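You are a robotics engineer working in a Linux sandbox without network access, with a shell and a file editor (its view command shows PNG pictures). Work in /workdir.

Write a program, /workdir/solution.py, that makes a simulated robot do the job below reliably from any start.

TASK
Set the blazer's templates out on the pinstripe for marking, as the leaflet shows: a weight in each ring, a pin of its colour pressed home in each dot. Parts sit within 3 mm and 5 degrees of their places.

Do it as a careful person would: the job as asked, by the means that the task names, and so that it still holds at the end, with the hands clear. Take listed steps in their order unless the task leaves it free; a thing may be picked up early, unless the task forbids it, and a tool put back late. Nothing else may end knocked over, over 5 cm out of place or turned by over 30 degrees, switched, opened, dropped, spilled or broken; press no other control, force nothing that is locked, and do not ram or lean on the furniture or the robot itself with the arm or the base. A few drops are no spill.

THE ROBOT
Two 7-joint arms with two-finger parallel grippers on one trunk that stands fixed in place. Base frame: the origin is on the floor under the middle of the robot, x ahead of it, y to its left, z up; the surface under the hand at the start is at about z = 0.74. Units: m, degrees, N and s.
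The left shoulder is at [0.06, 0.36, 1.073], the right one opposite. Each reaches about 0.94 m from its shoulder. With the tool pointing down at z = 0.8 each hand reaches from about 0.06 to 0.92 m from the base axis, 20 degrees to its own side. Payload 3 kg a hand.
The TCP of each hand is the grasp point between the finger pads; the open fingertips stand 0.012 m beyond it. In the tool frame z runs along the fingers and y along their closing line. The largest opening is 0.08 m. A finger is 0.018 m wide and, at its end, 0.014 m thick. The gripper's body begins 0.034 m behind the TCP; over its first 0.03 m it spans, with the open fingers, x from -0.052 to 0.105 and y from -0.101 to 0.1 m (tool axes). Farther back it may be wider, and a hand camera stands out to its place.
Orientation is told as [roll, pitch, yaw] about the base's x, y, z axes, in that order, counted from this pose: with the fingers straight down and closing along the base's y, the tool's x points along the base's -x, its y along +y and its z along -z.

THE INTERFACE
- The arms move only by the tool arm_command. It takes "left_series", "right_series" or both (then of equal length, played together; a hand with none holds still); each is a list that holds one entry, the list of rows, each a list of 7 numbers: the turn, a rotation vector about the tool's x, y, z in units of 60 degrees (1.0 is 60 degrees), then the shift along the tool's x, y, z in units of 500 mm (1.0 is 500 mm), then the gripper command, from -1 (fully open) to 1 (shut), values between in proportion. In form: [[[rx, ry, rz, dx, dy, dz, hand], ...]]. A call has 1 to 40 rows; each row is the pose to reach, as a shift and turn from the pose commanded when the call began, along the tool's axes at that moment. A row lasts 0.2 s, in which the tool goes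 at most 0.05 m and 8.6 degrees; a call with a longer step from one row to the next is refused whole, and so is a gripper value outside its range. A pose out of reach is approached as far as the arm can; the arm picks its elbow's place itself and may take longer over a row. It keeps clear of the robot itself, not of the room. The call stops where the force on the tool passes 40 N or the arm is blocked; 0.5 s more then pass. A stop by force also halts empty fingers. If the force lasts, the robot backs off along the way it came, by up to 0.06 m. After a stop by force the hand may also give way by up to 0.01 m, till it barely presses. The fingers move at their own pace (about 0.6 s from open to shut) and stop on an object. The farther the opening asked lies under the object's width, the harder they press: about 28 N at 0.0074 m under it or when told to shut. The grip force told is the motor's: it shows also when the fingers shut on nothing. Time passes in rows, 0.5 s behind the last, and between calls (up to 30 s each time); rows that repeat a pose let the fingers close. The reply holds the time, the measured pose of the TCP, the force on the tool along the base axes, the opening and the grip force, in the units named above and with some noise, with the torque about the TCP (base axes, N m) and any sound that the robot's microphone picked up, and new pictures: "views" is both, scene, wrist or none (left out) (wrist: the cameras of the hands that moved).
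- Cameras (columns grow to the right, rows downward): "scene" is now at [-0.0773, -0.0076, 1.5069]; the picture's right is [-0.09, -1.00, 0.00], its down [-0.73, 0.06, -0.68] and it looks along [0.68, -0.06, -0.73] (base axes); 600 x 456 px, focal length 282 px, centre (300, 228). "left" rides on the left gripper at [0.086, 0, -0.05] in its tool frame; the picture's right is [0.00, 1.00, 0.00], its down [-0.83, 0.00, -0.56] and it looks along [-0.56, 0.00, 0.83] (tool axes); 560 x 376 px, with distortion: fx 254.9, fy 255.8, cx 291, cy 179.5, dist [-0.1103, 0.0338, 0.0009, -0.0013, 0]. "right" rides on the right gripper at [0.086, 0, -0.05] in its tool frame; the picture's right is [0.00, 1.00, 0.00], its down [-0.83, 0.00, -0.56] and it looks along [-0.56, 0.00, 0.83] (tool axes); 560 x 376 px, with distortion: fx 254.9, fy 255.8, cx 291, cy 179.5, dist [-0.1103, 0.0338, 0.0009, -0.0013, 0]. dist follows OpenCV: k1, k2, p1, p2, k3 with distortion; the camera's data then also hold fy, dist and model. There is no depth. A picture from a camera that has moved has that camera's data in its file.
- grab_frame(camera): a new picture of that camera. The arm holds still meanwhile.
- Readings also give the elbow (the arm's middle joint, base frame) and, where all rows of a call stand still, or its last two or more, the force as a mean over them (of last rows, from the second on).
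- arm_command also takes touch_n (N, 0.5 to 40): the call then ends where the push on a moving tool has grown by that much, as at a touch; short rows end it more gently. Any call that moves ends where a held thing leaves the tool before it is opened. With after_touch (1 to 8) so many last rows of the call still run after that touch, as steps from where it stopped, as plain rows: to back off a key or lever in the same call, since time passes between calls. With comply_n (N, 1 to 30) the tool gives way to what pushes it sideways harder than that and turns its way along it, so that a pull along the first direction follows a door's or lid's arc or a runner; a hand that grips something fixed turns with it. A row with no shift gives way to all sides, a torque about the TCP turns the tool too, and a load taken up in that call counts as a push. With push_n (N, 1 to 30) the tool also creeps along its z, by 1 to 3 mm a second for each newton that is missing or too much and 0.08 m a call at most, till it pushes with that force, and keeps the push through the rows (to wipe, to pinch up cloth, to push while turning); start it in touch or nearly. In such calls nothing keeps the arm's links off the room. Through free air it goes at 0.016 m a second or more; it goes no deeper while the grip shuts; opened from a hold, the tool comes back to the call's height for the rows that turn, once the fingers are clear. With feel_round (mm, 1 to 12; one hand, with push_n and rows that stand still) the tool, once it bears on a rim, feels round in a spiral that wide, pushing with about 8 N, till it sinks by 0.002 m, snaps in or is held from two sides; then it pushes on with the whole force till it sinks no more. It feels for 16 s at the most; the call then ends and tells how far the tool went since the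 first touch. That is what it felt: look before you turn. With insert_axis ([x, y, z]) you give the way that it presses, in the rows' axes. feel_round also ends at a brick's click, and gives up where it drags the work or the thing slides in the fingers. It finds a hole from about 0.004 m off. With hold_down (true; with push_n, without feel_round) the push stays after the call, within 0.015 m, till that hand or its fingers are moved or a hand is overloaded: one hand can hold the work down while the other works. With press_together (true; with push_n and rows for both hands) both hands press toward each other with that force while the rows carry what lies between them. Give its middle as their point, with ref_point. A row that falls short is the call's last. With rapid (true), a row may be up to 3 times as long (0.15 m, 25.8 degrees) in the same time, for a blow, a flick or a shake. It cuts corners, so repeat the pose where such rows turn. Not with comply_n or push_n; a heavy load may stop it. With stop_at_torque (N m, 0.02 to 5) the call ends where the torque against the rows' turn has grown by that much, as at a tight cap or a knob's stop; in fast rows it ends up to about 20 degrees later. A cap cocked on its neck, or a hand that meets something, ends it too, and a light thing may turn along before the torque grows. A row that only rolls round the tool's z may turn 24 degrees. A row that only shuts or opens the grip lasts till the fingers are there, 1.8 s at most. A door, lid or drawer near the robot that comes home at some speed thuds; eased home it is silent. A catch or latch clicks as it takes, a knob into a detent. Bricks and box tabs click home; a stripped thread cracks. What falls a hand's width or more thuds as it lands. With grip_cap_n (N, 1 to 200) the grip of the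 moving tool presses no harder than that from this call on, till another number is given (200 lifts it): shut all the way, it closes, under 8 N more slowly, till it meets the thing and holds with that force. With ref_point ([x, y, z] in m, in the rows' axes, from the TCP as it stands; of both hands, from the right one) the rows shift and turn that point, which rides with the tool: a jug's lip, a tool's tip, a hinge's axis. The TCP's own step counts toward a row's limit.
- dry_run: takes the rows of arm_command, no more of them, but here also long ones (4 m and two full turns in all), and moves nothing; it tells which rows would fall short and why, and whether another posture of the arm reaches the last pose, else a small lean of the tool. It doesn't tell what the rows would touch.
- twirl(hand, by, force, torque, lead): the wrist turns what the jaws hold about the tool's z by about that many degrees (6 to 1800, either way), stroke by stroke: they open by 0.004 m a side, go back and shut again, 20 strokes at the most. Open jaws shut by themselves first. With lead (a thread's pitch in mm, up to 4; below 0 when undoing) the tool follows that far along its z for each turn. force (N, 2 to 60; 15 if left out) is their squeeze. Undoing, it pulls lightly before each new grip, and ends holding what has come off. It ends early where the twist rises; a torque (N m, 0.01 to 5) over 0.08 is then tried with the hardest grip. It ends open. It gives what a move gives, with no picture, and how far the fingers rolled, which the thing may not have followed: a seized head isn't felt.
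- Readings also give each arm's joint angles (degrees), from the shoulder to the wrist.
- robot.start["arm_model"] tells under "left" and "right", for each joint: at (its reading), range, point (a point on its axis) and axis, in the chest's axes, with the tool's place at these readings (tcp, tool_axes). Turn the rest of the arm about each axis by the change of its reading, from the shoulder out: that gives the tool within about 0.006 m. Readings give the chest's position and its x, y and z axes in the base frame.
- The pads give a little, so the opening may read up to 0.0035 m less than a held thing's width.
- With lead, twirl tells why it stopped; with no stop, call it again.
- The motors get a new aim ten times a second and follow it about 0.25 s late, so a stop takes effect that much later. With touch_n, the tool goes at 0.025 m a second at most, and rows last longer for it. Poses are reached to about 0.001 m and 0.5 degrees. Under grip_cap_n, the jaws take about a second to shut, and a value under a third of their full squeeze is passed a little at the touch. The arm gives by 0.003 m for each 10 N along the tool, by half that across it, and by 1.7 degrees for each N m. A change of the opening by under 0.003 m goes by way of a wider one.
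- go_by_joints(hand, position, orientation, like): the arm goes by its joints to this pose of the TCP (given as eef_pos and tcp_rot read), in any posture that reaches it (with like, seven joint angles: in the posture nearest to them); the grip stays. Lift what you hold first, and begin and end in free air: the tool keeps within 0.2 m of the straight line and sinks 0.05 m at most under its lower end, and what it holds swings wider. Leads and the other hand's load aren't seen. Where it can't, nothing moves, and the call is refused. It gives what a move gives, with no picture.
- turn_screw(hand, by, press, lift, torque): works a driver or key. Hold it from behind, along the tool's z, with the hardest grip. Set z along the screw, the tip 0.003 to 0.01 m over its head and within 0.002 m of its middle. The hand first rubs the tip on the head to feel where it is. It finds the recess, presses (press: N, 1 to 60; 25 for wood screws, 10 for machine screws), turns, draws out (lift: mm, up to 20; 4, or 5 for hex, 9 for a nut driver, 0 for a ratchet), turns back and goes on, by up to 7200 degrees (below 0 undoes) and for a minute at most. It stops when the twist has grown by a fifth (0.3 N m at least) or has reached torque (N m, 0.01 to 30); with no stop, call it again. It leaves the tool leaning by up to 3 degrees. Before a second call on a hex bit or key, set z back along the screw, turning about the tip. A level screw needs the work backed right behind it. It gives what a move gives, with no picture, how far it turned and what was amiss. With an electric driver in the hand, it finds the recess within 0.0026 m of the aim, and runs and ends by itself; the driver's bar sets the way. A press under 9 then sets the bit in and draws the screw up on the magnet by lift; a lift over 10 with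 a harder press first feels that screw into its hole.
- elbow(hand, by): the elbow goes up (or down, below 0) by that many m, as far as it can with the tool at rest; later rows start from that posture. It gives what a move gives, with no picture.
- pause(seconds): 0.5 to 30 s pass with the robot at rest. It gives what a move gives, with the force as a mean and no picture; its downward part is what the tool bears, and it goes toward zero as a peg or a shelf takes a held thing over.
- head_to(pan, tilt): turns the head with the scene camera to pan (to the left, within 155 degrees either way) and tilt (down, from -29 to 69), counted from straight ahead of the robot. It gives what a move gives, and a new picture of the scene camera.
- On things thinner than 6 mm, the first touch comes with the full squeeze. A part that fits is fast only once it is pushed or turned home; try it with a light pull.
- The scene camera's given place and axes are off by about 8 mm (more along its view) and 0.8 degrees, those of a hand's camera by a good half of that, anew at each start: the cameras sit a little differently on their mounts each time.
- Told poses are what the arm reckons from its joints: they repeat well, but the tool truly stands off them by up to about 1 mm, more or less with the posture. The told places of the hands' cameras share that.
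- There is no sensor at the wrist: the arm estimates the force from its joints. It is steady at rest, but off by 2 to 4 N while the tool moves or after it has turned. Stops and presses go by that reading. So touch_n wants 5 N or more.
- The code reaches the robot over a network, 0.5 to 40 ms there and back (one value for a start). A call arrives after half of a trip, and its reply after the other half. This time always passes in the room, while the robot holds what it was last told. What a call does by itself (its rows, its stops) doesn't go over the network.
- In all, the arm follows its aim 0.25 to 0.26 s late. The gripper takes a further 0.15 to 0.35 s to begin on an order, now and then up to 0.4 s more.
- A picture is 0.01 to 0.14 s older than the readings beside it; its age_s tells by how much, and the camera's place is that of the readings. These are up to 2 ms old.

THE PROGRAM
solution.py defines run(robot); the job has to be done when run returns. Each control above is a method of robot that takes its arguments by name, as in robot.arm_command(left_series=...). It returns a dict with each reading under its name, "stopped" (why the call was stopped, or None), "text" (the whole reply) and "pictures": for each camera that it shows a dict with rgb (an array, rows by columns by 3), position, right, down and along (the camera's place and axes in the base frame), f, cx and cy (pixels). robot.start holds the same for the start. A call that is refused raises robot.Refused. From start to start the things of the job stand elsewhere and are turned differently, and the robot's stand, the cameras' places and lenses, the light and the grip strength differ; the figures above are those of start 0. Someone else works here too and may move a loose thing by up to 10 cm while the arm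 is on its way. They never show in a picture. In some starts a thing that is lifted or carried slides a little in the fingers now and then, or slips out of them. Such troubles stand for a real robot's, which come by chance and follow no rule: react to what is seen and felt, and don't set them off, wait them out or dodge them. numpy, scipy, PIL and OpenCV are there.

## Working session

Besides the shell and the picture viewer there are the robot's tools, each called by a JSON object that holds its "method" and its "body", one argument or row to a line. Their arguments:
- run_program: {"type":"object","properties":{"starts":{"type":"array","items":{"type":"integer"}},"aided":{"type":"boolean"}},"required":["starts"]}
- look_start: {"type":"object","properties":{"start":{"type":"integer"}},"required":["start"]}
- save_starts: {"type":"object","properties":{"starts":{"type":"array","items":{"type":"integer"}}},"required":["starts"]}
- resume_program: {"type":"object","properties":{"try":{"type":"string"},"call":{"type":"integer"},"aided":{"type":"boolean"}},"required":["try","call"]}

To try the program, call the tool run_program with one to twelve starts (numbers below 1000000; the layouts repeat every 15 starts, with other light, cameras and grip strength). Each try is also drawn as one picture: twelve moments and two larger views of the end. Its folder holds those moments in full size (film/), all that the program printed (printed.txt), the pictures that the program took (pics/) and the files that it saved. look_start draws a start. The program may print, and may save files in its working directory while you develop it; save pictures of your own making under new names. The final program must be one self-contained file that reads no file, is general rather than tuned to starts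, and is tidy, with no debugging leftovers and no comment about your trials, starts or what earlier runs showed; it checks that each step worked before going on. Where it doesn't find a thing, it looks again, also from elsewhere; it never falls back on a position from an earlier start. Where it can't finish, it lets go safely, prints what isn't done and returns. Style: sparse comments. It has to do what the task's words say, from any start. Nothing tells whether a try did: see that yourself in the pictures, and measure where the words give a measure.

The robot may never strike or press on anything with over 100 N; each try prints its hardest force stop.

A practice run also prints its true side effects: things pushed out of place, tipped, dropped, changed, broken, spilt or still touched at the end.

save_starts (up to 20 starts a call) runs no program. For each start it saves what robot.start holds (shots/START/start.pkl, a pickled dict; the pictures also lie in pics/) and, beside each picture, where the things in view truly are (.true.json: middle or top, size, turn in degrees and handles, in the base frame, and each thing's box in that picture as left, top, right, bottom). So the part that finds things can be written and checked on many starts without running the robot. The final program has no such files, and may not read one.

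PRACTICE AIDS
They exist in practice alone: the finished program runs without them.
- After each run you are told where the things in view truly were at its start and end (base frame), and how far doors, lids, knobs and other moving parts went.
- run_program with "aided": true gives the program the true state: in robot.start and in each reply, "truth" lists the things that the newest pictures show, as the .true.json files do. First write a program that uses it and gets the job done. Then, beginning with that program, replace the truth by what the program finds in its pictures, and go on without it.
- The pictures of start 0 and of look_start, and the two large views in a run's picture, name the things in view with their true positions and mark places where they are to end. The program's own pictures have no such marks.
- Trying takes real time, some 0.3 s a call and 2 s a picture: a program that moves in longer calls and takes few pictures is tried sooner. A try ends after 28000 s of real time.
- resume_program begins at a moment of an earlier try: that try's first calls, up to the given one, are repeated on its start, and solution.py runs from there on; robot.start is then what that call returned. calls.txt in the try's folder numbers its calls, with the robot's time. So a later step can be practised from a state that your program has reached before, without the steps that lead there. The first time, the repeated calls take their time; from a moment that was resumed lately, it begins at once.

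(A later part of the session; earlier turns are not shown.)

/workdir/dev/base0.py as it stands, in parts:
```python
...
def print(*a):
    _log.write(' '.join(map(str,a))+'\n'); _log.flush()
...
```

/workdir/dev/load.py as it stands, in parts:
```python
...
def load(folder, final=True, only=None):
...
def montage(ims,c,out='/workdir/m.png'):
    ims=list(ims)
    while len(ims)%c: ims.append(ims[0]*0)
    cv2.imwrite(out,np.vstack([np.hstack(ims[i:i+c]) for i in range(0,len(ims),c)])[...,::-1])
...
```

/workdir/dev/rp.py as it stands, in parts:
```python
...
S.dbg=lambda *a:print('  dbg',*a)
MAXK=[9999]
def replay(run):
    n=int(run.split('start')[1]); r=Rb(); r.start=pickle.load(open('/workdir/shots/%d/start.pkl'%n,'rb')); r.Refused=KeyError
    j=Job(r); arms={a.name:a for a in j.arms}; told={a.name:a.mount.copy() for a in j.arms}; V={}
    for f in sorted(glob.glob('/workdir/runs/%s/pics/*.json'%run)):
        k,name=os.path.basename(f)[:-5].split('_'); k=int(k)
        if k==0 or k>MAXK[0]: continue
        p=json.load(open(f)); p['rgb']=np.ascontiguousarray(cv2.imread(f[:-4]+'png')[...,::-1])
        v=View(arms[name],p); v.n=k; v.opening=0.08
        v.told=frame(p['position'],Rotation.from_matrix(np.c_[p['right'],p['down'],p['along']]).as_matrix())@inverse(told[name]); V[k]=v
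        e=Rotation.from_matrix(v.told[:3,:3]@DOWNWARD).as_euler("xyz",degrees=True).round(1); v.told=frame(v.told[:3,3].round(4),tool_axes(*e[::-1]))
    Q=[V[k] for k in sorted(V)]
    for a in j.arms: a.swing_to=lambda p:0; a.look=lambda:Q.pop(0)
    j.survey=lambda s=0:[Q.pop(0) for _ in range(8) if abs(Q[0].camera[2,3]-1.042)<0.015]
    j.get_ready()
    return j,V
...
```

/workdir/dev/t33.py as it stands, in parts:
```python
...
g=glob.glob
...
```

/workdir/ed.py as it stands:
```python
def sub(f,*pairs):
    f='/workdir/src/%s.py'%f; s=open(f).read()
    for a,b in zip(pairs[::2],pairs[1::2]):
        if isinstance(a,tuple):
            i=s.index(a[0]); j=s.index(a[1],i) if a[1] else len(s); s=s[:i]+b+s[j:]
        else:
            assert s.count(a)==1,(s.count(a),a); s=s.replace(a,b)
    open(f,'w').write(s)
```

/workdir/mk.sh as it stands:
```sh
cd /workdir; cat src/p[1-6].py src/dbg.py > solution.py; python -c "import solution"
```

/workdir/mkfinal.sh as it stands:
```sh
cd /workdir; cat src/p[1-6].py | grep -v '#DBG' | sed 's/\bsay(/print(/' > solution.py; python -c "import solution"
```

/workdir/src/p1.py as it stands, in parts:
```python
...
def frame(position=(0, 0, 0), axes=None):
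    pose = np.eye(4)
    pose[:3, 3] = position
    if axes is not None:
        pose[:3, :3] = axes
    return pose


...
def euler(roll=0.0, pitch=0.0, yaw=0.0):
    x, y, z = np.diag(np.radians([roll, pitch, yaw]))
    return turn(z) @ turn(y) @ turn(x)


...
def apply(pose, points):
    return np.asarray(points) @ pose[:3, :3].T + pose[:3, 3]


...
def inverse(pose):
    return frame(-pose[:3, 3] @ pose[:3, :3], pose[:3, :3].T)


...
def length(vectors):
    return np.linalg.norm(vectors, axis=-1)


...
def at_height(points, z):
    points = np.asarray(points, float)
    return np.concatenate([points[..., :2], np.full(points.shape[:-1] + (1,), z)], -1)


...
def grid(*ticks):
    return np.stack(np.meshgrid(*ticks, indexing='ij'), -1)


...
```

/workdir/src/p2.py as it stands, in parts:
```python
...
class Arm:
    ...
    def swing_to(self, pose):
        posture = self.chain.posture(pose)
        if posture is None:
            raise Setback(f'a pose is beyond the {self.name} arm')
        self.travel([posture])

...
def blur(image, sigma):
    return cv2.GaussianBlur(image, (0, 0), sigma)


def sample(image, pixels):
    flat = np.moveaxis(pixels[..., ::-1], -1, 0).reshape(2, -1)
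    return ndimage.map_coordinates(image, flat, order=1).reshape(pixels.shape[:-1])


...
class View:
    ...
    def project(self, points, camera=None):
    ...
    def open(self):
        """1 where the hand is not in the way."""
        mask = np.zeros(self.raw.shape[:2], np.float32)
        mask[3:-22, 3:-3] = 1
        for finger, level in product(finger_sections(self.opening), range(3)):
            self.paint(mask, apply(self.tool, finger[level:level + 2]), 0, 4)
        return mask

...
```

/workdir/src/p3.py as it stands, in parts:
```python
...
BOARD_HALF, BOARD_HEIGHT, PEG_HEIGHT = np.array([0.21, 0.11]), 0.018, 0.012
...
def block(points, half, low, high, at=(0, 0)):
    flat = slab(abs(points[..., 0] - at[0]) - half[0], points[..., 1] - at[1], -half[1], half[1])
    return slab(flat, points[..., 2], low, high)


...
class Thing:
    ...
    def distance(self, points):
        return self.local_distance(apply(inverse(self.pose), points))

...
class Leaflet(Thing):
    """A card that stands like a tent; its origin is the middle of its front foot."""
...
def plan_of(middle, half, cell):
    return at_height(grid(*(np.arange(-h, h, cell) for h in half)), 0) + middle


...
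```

```bash
cd /workdir/dev; cat > t34.py <<'E'
from load import *
M=sorted(pickle.load(open('maps0.pkl','rb'))+pickle.load(open('maps1.pkl','rb')),key=lambda m:(int(m[0].split('start')[1])%15,m[0]))
def large(mask,count):
    labels=ndimage.label(mask)[0]; return (np.bincount(labels.ravel())>count)[labels]&mask
def smap(image,ground,points,weights,yaws):
    o=[]
    for yaw in yaws:
        cells=np.round(points[:,:2]@euler(yaw=yaw)[:2,:2].T/0.003).astype(int); half=abs(cells).max(0); k=np.zeros(2*half+1,np.float32)
        np.add.at(k,tuple((cells+half).T),weights/len(points)); o.append(cv2.filter2D(image.astype(np.float32),-1,k,borderType=cv2.BORDER_CONSTANT))
    return np.array(o)
Y=np.arange(-110,-69,1.0); R={}; I=[]
for name,B,seen,bare,white in M:
    table=B[2,3]-BOARD_HEIGHT; ground=plan_of(at_height(B[:3,3],table),(0.55,0.85),0.003)
    top=ground[large(ndimage.binary_opening(bare,iterations=3),1500)][:,:2]; low,high=top.min(0),top.max(0)
    beside=block(apply(inverse(B),ground),BOARD_HALF+0.02,-1,1)>0
    points=grid(np.arange(-0.2235,0.225,0.003),np.arange(-0.0135,0.024,0.003)).reshape(-1,2); ins=(abs(points[:,0])<Leaflet.half_width)&(points[:,1]>0)
    for var in (0,1):
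        if var==0: paper=np.where(white&~bare,1.,-1.)*seen*beside*(ground[...,0]<high[0]-0.05); w=np.where(ins,1,-1)
        else:
            on=(ground[...,:2]>low).all(-1)&(ground[...,0]<high[0]-0.05)
            paper=np.where(large(white&~bare,800),1.,-1.)*seen*beside*on; w=np.where(ins,1.25,-0.6)
            if len(I)<15 and int(name.split('start')[1])%15==len(I): I.append(np.repeat(((paper[::-2,::-2]+1)*127).astype(np.uint8)[...,None],3,2))
        for k in range(2):
            s=smap(paper,ground,points,w,Y); a,i,jx=np.unravel_index(s.argmax(),s.shape); P=frame(ground[i,jx],euler(yaw=Y[a]))
            d=length(ground-ground[i,jx]); second=(s.max(0)*(d>0.05)*((d<0.3)|(k==1))).max()
            R.setdefault((var,k),[]).append([s.max(),s.max()-second,*((P-B)[:2,3]*1e3),Y[a]]); paper=paper*(Leaflet(P).distance(ground)>0.03)
np.set_printoptions(precision=3,suppress=True)
for k,v in R.items(): print(k,'min',np.min(v,0),'med',np.median(v,0),'max',np.max(v,0))
for k in (0,1):
    for m,a,b in zip(M,R[0,k],R[1,k]):
        if abs(np.subtract(a,b)[2:]).max()>3.1 or (k==1 and abs(b[3]-np.median(R[1,1],0)[3])>7): print(m[0],k,np.array(a),np.array(b))
print(np.mean(np.subtract(R[1,0],R[0,0]),0))
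montage(I,4)
E
python t34.py
```

```text
(0, 0) min [  0.562   0.017 209.    -70.    -91.   ] med [  0.937   0.153 218.      2.    -90.   ] max [  0.976   0.197 227.     50.    -88.   ]
(0, 1) min [   0.385    0.003 -133.     -19.     -92.   ] med [  0.573   0.028 116.    713.    -90.   ] max [  0.607   0.061 122.    713.    -90.   ]
(1, 0) min [   0.536    0.082  212.     -70.    -109.   ] med [  0.916   0.171 221.      2.    -90.   ] max [  0.952   0.22  284.     50.    -88.   ]
(1, 1) min [   0.238    0.01  -130.     -19.    -110.   ] med [  0.567   0.064 119.    713.    -90.   ] max [  0.593   0.074 272.    713.    -90.   ]
028_start154 0 [  0.95    0.137 215.     14.    -90.   ] [  0.917   0.137 218.      8.    -89.   ]
028_start155 0 [  0.562   0.017 218.      2.    -90.   ] [   0.536    0.082  284.      17.    -109.   ]
020_start9 0 [  0.705   0.13  224.     50.    -90.   ] [  0.696   0.144 245.     50.    -97.   ]
022_start120 1 [  0.535   0.013 116.    713.    -90.   ] [  0.536   0.061 122.    713.    -91.   ]
023_start75 1 [  0.558   0.018 116.    713.    -90.   ] [  0.552   0.056 122.    713.    -91.   ]
023_start78 1 [  0.551   0.018 116.    713.    -90.   ] [  0.555   0.059 122.    713.    -91.   ]
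021_start110 1 [  0.545   0.003 116.    710.    -90.   ] [  0.549   0.061 122.    713.    -91.   ]
028_start155 1 [   0.397    0.01  -130.     -19.     -90.   ] [   0.238    0.026 -130.     -19.     -90.   ]
028_start158 1 [  0.57    0.013 116.    713.    -90.   ] [  0.556   0.044 122.    713.    -91.   ]
020_start24 1 [   0.385    0.017 -133.     -19.     -90.   ] [   0.372    0.01   272.     701.    -110.   ]
024_start134 1 [  0.571   0.004 116.    713.    -90.   ] [  0.561   0.054 122.    713.    -91.   ]
025_start149 1 [  0.592   0.012 119.    653.    -91.   ] [  0.574   0.053 119.    713.    -90.   ]
[-0.02   0.02   2.607  0.049 -0.475]
```

View /workdir/m.png

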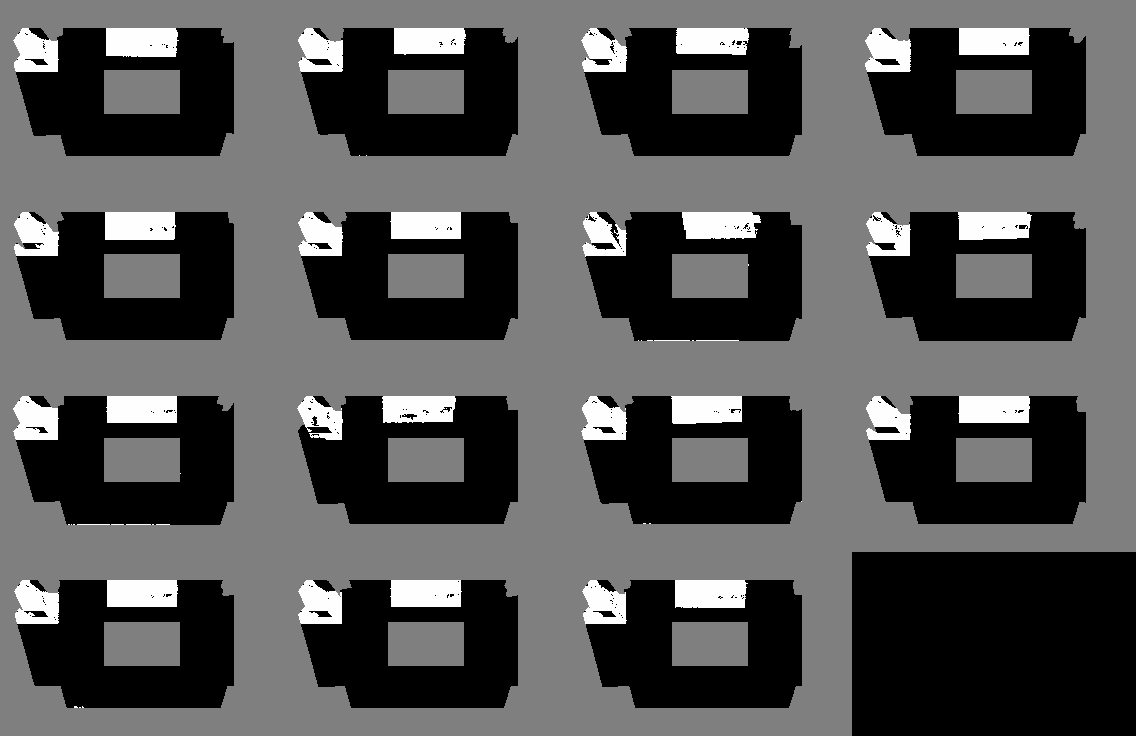

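```bash
cd /workdir/dev; cat > t35.py <<'E'
from rp import *
import rp
M={m[0]:m for m in pickle.load(open('maps0.pkl','rb'))+pickle.load(open('maps1.pkl','rb'))}; I=[]; rp.MAXK[0]=110; S.dbg=lambda *a:0
for n in ('028_start155','020_start9','020_start24'):
    _,B,seen,bare,white=M[n]; I.append(cv2.resize((np.dstack([white*255,bare*160,seen*90])[::-1,::-1]).astype(np.uint8),(400,268),interpolation=cv2.INTER_AREA))
    if n[2]=='8': j,V=replay(n); V=[V[k] for k in sorted(V)]
    else:
        import load as LD; g=glob.glob; LD.glob.glob=lambda p:sorted(g(p))[:22]; V=load('/workdir/runs/'+n)[2]; LD.glob.glob=g
    print(n,V[0].arm.gain,V[7].arm.gain)
    I+=[cv2.resize(V[k].raw,(400,268),interpolation=cv2.INTER_AREA) for k in (16,17)]
montage(I,3)
E
python t35.py
```

```text
028_start155 [0.861 0.977 1.227] [0.854 0.981 1.235]
020_start9 [0.89  0.979 1.17 ] [0.883 0.974 1.188]
020_start24 [0.883 0.979 1.182] [0.859 0.994 1.205]
```

View /workdir/m.png

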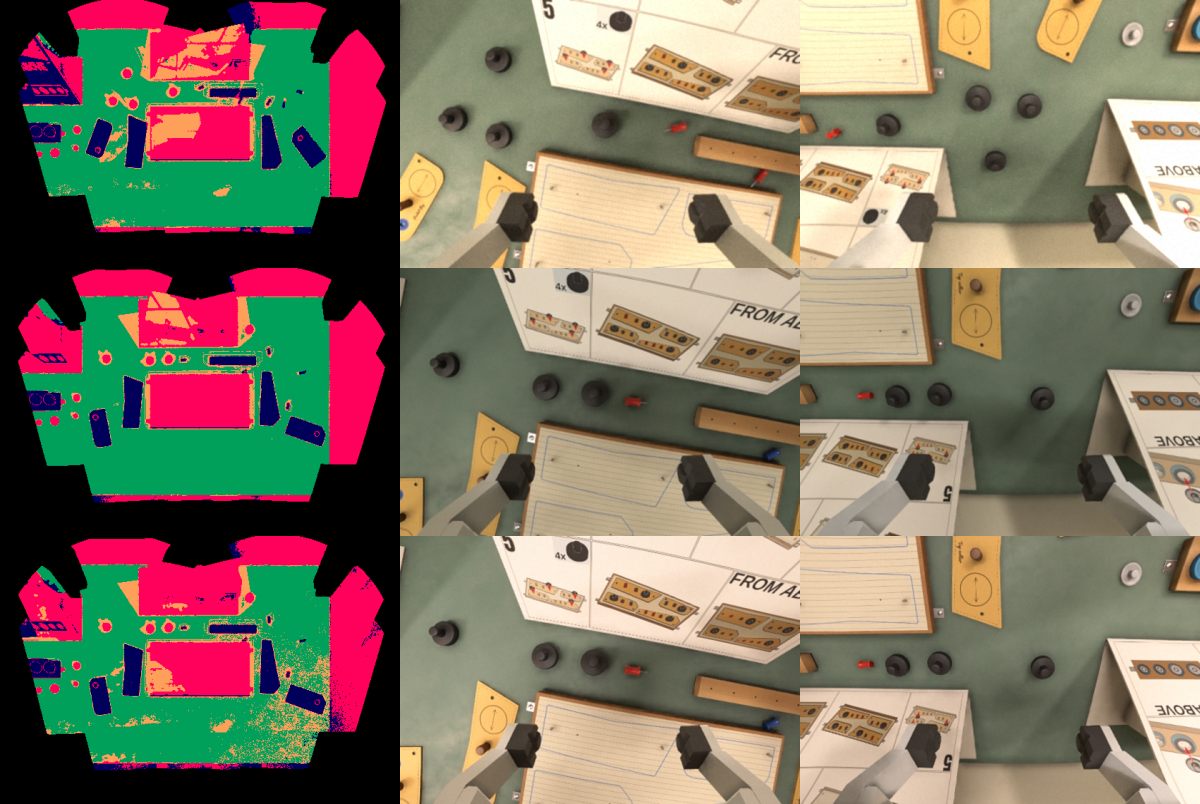

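```bash
cd /workdir; cp -r src src_bak028; cat > e.py <<'E'
from ed import sub
sub('p2', '''    @layer
    def table(self):
        red, green, blue = (blur(plane, 0.8) for plane in self.rgb)
        return (red < 0.915 * green) * (abs(blue / green - 1) < 0.12) * self.open
''', '''    @layer
    def glare(self):
        """Where the picture is overexposed, so that red reads too low."""
        return blur(self.raw[..., 0], 1.5) > 245

    @layer
    def table(self):
        red, green, blue = (blur(plane, 0.8) for plane in self.rgb)
        return (red < 0.915 * green) * (abs(blue / green - 1) < 0.12) * ~self.glare * self.open

    @layer
    def pale(self):
        red, green, blue = self.rgb
        return ((abs(red / green - 1) < 0.12) | self.glare) * (blue > 0.9 * green) * self.open
''')
E
python e.py; sh mk.sh; cd dev; sed -i 's/^        pale = .*/        pale = view.pale/' t33.py; sed -i 's/w=np.where(ins,1.25,-0.6)/w=np.where(ins,1.,-1.)*(points[:,1]>-0.009)*13\/11/' t34.py; (python t33.py 0 2>&1 | tail -1 & python t33.py 1 2>&1 | tail -1; wait); python t34.py; python t35.py
```

```text
31
30
(0, 0) min [  0.908   0.122 209.    -70.    -91.   ] med [  0.939   0.154 218.      2.    -90.   ] max [  0.976   0.197 227.     50.    -88.   ]
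(0, 1) min [  0.529   0.003 116.    653.    -92.   ] med [  0.573   0.029 116.    713.    -90.   ] max [  0.607   0.061 122.    713.    -90.   ]
(1, 0) min [  0.891   0.144 209.    -70.    -91.   ] med [  0.932   0.179 218.      2.    -90.   ] max [  0.972   0.219 227.     50.    -88.   ]
(1, 1) min [  0.518   0.03  116.    710.    -92.   ] med [  0.572   0.056 116.    713.    -90.   ] max [  0.607   0.064 122.    713.    -90.   ]
025_start149 1 [  0.592   0.012 119.    653.    -91.   ] [  0.577   0.033 122.    713.    -92.   ]
[-0.01   0.025  0.     0.     0.   ]
028_start155 [0.861 0.977 1.227] [0.854 0.981 1.235]
020_start9 [0.89  0.979 1.17 ] [0.883 0.974 1.188]
020_start24 [0.883 0.979 1.182] [0.859 0.994 1.205]
```

View /workdir/m.png

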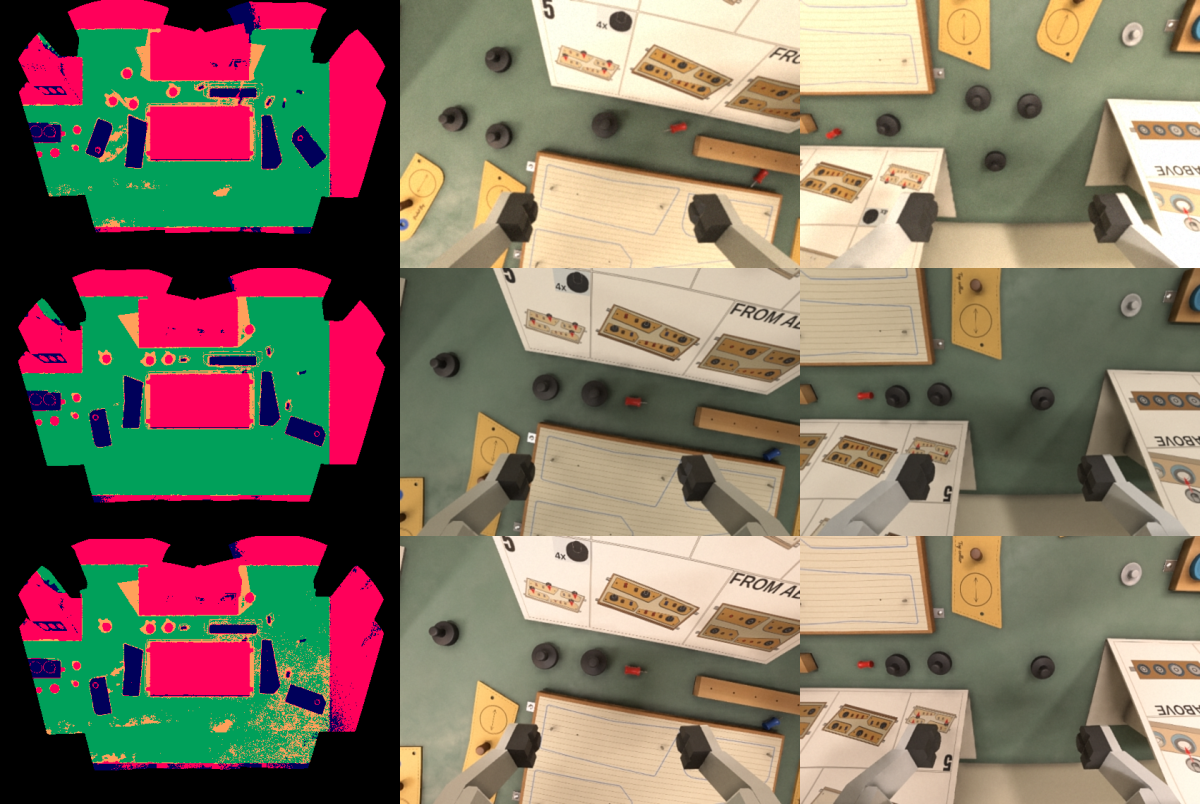

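```bash
cd /workdir; cat > e.py <<'E'
from ed import sub
sub('p4', '''def likeness(''', '''def large_parts(mask, least):
    labels = ndimage.label(mask)[0]
    return mask & (np.bincount(labels.ravel()) > least)[labels]


def likeness(''',
'''            pixels, (red, green, blue) = view.project(ground), view.rgb
''', '''            pixels = view.project(ground)
''',
("            pale = (abs(red / green - 1)", "        if len(top):"), '''            white |= steep & (sample(view.pale, pixels) > 0.5)
        top = ground[large_parts(ndimage.binary_opening(bare, iterations=3), 1500)][:, :2]
''',
("        paper = np.where(white", "        inside = np.where((abs(points[:, 0]) < Leaflet"), '''        on_table = ((ground[..., :2] > self.low) & (ground[..., :1] < self.high[0] - 0.05)).all(-1)
        paper = np.where(large_parts(white & ~bare, 800), 1.0, -1.0) * seen * beside_board * on_table
        points = grid(np.arange(-0.2235, 0.225, 0.003), np.arange(-0.0075, 0.024, 0.003)).reshape(-1, 2)
''', "            if score > 0.45:\n                self.fixtures.append(Leaflet", "            if score > 0.4:\n                self.fixtures.append(Leaflet")
E
python e.py; sh mk.sh; cd dev; sed -i "s/\[...,::-1\])$/[...,::-1]); p['rgb']=MOD[0](p['rgb'],name)/; s/^MAXK=\[9999\]/MAXK=[9999]; MOD=[lambda i,n:i]/" rp.py; cat > t36.py <<'E'
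from rp import *
import rp
S.dbg=lambda *a:0; rp.MAXK[0]=110
def scale(g): return lambda i,n:np.clip(i*np.array(g,np.float32),0,255).astype(np.uint8)
for d in sorted(glob.glob('/workdir/runs/02[458]_start*'))[int(sys.argv[1])::2]:
    cur=d.split('/')[-1]; o=''
    for nm,g in (('same',[1,1,1]),('bright',[1.2]*3),('dark',[.7]*3),('cast',[1.06,1,.92])):
        rp.MOD[0]=scale(g)
        try: j,V=replay(cur)
        except Exception as e: o+=' %s:FAIL %s'%(nm,repr(e)[:40]); continue
        sc=j.scene; T=[(t.name,t.middle) for t in sc.things]+[(type(f).__name__,f.position) for f in sc.fixtures if not isinstance(f,Peg)]+[('low',sc.low[1:]),('high',sc.high[:1])]
        if nm=='same': T0=T; o+=' n%d p90 %d'%(len(T),np.mean([np.percentile(v.raw[...,0],90) for v in V.values()]))
        else:
            miss=[n for n,p in T0 if not any(n==m and length(p-q)<0.0075 for m,q in T)]
            if miss or len(T)!=len(T0): o+=' %s:%d %s'%(nm,len(T),miss)
    print(cur,o,flush=True)
E
(python t36.py 0 > a.txt 2>&1 & python t36.py 1 > b.txt 2>&1; wait); cat a.txt b.txt
```

```text
Still running in the background as job /tmp/bash_jobs.1000/3fa1db43fb92 (pid 10391).
```

```bash
cd /workdir/dev; cat a.txt b.txt | sort
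```

```text
024_start130  n19 p90 198
024_start131  n19 p90 167
024_start132  n19 p90 191
024_start133  n19 p90 202
024_start134  n19 p90 223 bright:FAIL IndexError('pop from empty list')
024_start135  n19 p90 176
024_start136  n19 p90 206
024_start137  n19 p90 163
025_start138  n19 p90 181
025_start139  n19 p90 183
025_start140  n19 p90 173
025_start141  n19 p90 232 bright:FAIL Setback('the pinstripe was not found')
025_start142  n19 p90 225
025_start143  n19 p90 185
025_start144  n19 p90 245 bright:FAIL Setback('the pinstripe was not found')
025_start149  n19 p90 199
028_start150  n19 p90 210
028_start151  n19 p90 179
028_start152  n19 p90 212
028_start153  n19 p90 209
028_start154  n19 p90 212
028_start155  n19 p90 232 bright:FAIL Setback('the pinstripe was not found') dark:18 ['Leaflet']
028_start156  n19 p90 148
028_start158  n19 p90 206
```

```bash
cd /workdir; grep -n "smooth" src/p[1-6].py; cat > e.py <<'E'
from ed import sub
sub('p2', ('''    @property
    def smooth(self):''', '''    @layer
    def ink('''), '''    @property
    def rgb(self):
        raw = np.array(cv2.split(self.raw))
        planes = raw * self.arm.gain[:, None, None]
        planes = np.maximum(planes, planes[2] * (raw > BURNT))  # red and green burn out before blue does
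        return np.array([blur(plane, 0.7) for plane in planes]) + 4

''', ('''    @layer
    def glare(self):''', '''    @layer
    def table('''), '', " * ~self.glare", "", "((abs(red / green - 1) < 0.12) | self.glare)", "(abs(red / green - 1) < 0.12)",
'''def finger_sections(width):''', '''BURNT = 251


def finger_sections(width):''')
sub('p6', '''    grey = np.median(colours, 0) + 1.0
''', '''    grey = np.median(unburnt(colours), 0) + 1.0
''', '''def balance(arm''', '''def unburnt(colours):
    return colours[colours.max(1) <= max(BURNT - 6, np.percentile(colours.max(1), 5))]


def balance(arm''', "colours = views[0].raw[:240].reshape(-1, 3)", "colours = unburnt(blur(views[0].raw[:240], 1.5).reshape(-1, 3))",
("            spots = [(view, view.project(cloth))", "            arm.swing_to(arm.home)\n            return board"), '''            spots = {view: view.project(cloth)[sample(view.open, view.project(cloth)) > 0.99] for view in views}
            balance(arm, np.vstack([blur(view.raw.astype(np.float32), 1)[tuple(pixels.round().astype(int).T[::-1])]
                                    for view, pixels in spots.items()]))
''')
E
python e.py; sh mk.sh; cd dev; cat > t37.py <<'E'
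from rp import *
import rp
L=[]
S.dbg=lambda *a:L.append(a); rp.MAXK[0]=110
np.set_printoptions(precision=2)
def scale(g): return lambda i,n:np.clip(i*np.array(g,np.float32),0,255).astype(np.uint8)
for cur in sys.argv[2:]:
    for g in map(float,sys.argv[1].split(',')):
        rp.MOD[0]=scale(g); L.clear(); o=''
        try:
            j,V=replay(cur); sc=j.scene; T=[(t.name,t.middle) for t in sc.things]+[(type(f).__name__,f.position) for f in sc.fixtures if not isinstance(f,Peg)]+[('low',sc.low[1:]),('high',sc.high[:1])]
            if g==1: T0=T
            o='n%d %s %s %s'%(len(T),[n for n,p in T0 if not any(n==m and length(p-q)<0.0075 for m,q in T)],j.arms[0].gain,j.arms[1].gain)
        except Exception as e: o='FAIL '+repr(e)[:40]
        print(cur[-3:],g,' '.join('b%.4f'%a[1] if a[0]=='board' else 'z%.1f %s'%(a[4][2],a[5][6:10]) if a[0]=='cal' else 'L%.2f'%a[1] for a in L[:6] if a[0] in('board','cal','leaflet')),o,flush=True)
E
(python t37.py 1,1.1,1.2,1.3 025_start144 028_start155 > a.txt 2>&1 & python t37.py 1,1.1,1.2,1.3 025_start141 024_start134 > b.txt 2>&1; wait); cat a.txt b.txt
```

```text
src/p2.py:316:    def smooth(self):
src/p2.py:321:        return self.smooth * self.arm.gain[:, None, None] + 4
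src/p6.py:34:                                                  for plane in view.smooth]) for view, pixels in spots]))
144 1.0 b0.0076 z757.9 0.98 b0.0061 z757.6 0.98 L0.92 L0.55 n19 [] [0.91 0.98 1.15] [0.91 0.97 1.15]
144 1.1 b0.0066 z757.9 0.93 b0.0043 z757.6 0.96 L0.92 L0.54 n19 [] [0.9  0.97 1.16] [0.91 0.97 1.15]
144 1.2 b0.0049 z757.8 0.85 b0.0026 z736.3 0.08 b0.0026 z781.1 0.21 FAIL Setback('the pinstripe was not found')
144 1.3 b0.0033 z754.1 0.28 b0.0027 z787.2 0.16 b0.0020 z720.5 0.15 FAIL Setback('the pinstripe was not found')
155 1.0 b0.0067 z759.6 0.96 b0.0051 z757.8 0.95 L0.91 L0.57 n19 [] [0.86 0.98 1.23] [0.85 0.98 1.24]
155 1.1 b0.0070 z759.6 0.96 b0.0048 z757.7 0.91 L0.91 L0.58 n19 [] [0.86 0.98 1.23] [0.85 0.98 1.24]
155 1.2 b0.0063 z759.5 0.95 b0.0023 z758.0 0.62 b0.0035 z760.5 0.66 FAIL Setback('the pinstripe was not found')
155 1.3 b0.0043 z759.5 0.87 b0.0023 z777.0 0.26 b0.0029 z761.1 0.56 FAIL Setback('the pinstripe was not found')
141 1.0 b0.0081 z759.6 0.98 b0.0048 z757.0 0.96 L0.95 L0.57 n19 [] [0.92 0.98 1.13] [0.92 0.97 1.14]
141 1.1 b0.0072 z759.5 0.97 b0.0049 z756.9 0.92 L0.96 L0.57 n19 [] [0.91 0.97 1.14] [0.91 0.97 1.14]
141 1.2 b0.0059 z759.5 0.94 b0.0045 z756.8 0.83 L0.95 L0.57 n19 [] [0.91 0.97 1.15] [0.91 0.97 1.14]
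141 1.3 b0.0034 z741.2 0.25 b0.0038 z766.5 0.16 b0.0019 b0.0018 FAIL Setback('the pinstripe was not found')
134 1.0 b0.0067 z757.9 0.99 b0.0069 z757.5 0.96 L0.90 L0.56 n19 [] [0.93 0.98 1.1 ] [0.92 0.98 1.13]
134 1.1 b0.0059 z757.9 0.95 b0.0070 z757.5 0.98 L0.89 L0.56 n19 [] [0.93 0.98 1.11] [0.92 0.98 1.13]
134 1.2 b0.0051 z757.9 0.90 b0.0071 z757.5 0.95 L0.89 L0.56 n19 [] [0.92 0.98 1.13] [0.92 0.98 1.13]
134 1.3 b0.0026 z758.2 0.57 b0.0056 z757.5 0.66 b0.0025 z807.0 0.45 FAIL Setback('the pinstripe was not found')
```

```bash
cd /workdir/dev; python - <<'E'
from load import *
R={}
for d in sorted(glob.glob('/workdir/runs/0[12]*_start*')):
    n=int(d.split('start')[1])
    if d[-12:-9] in ('026','027') : continue
    for side in ('left','right'):
        F=sorted(glob.glob(d+'/pics/*_%s.png'%side))
        if len(F)>8:
            i=cv2.imread(F[1])[:240].reshape(-1,3); R[n,side]=(np.percentile(i[:,0],90),(i[:,2]>252).mean(),F[1],F[2])
v=sorted(R.items(),key=lambda kv:kv[1][0]); print(len(v),np.percentile([x[1][0] for x in v],[0,5,25,50,75,90,95,98,100]))
print([(k,int(x[0]),round(float(x[1]),2)) for k,x in v[-10:]])
I=[cv2.imread(f)[...,::-1] for f in v[-1][1][2:]]
montage(I+[np.clip(i*1.2,0,255).astype(np.uint8) for i in I],2)
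E
```

```text
118 [ 72.   129.85 141.25 156.   168.   187.6  198.05 207.   228.  ]
[((141, 'right'), 193, 0.04), ((153, 'left'), 193, 0.0), ((113, 'right'), 195, 0.0), ((80, 'left'), 197, 0.0), ((121, 'right'), 204, 0.0), ((144, 'left'), 204, 0.16), ((116, 'right'), 207, 0.14), ((144, 'right'), 207, 0.14), ((134, 'right'), 213, 0.06), ((80, 'right'), 228, 0.08)]
```

View /workdir/m.png

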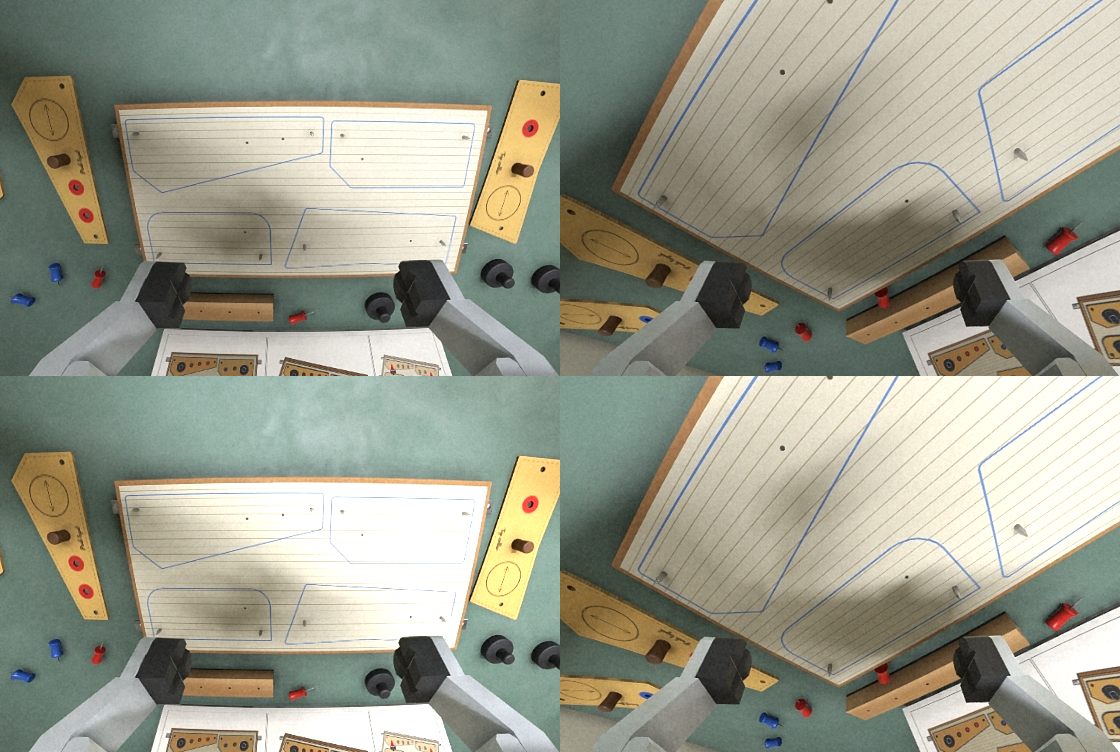

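```bash
cd /workdir; cat > e.py <<'E'
from ed import sub
sub('p6', "for x, y in ((0.5, 0.05), (0.45, 0.25), (0.4, -0.05), (0.6, 0.15)):", "for x, y, enough in ((0.5, 0.05, 0.75), (0.45, 0.25, 0.7), (0.4, -0.05, 0.6), (0.6, 0.15, 0.55)):",
"        if share > 0.75:\n            cloth", "        if share > enough:\n            cloth")
E
python e.py; sh mk.sh; cd dev; (python t37.py 1,0.75 $(cd ../runs; ls -d 02[458]_start* | awk 'NR%2') > a.txt 2>&1 & python t37.py 1,0.75 $(cd ../runs; ls -d 02[458]_start* | awk 'NR%2==0') > b.txt 2>&1; wait); cat a.txt b.txt | grep -c "n19 \[\]"; cat a.txt b.txt | grep -v "n19 \[\]"; cat a.txt b.txt | awk '{print $10}' | sort | head -2; cd ..; sh mkfinal.sh; awk 'length>120' solution.py | wc -l
```

```text
47
155 0.75 b0.0067 z759.6 0.96 b0.0049 z757.8 0.91 L0.52 L0.29 n18 ['Leaflet'] [0.86 0.98 1.23] [0.85 0.98 1.24]
L0.29
L0.54
0
```

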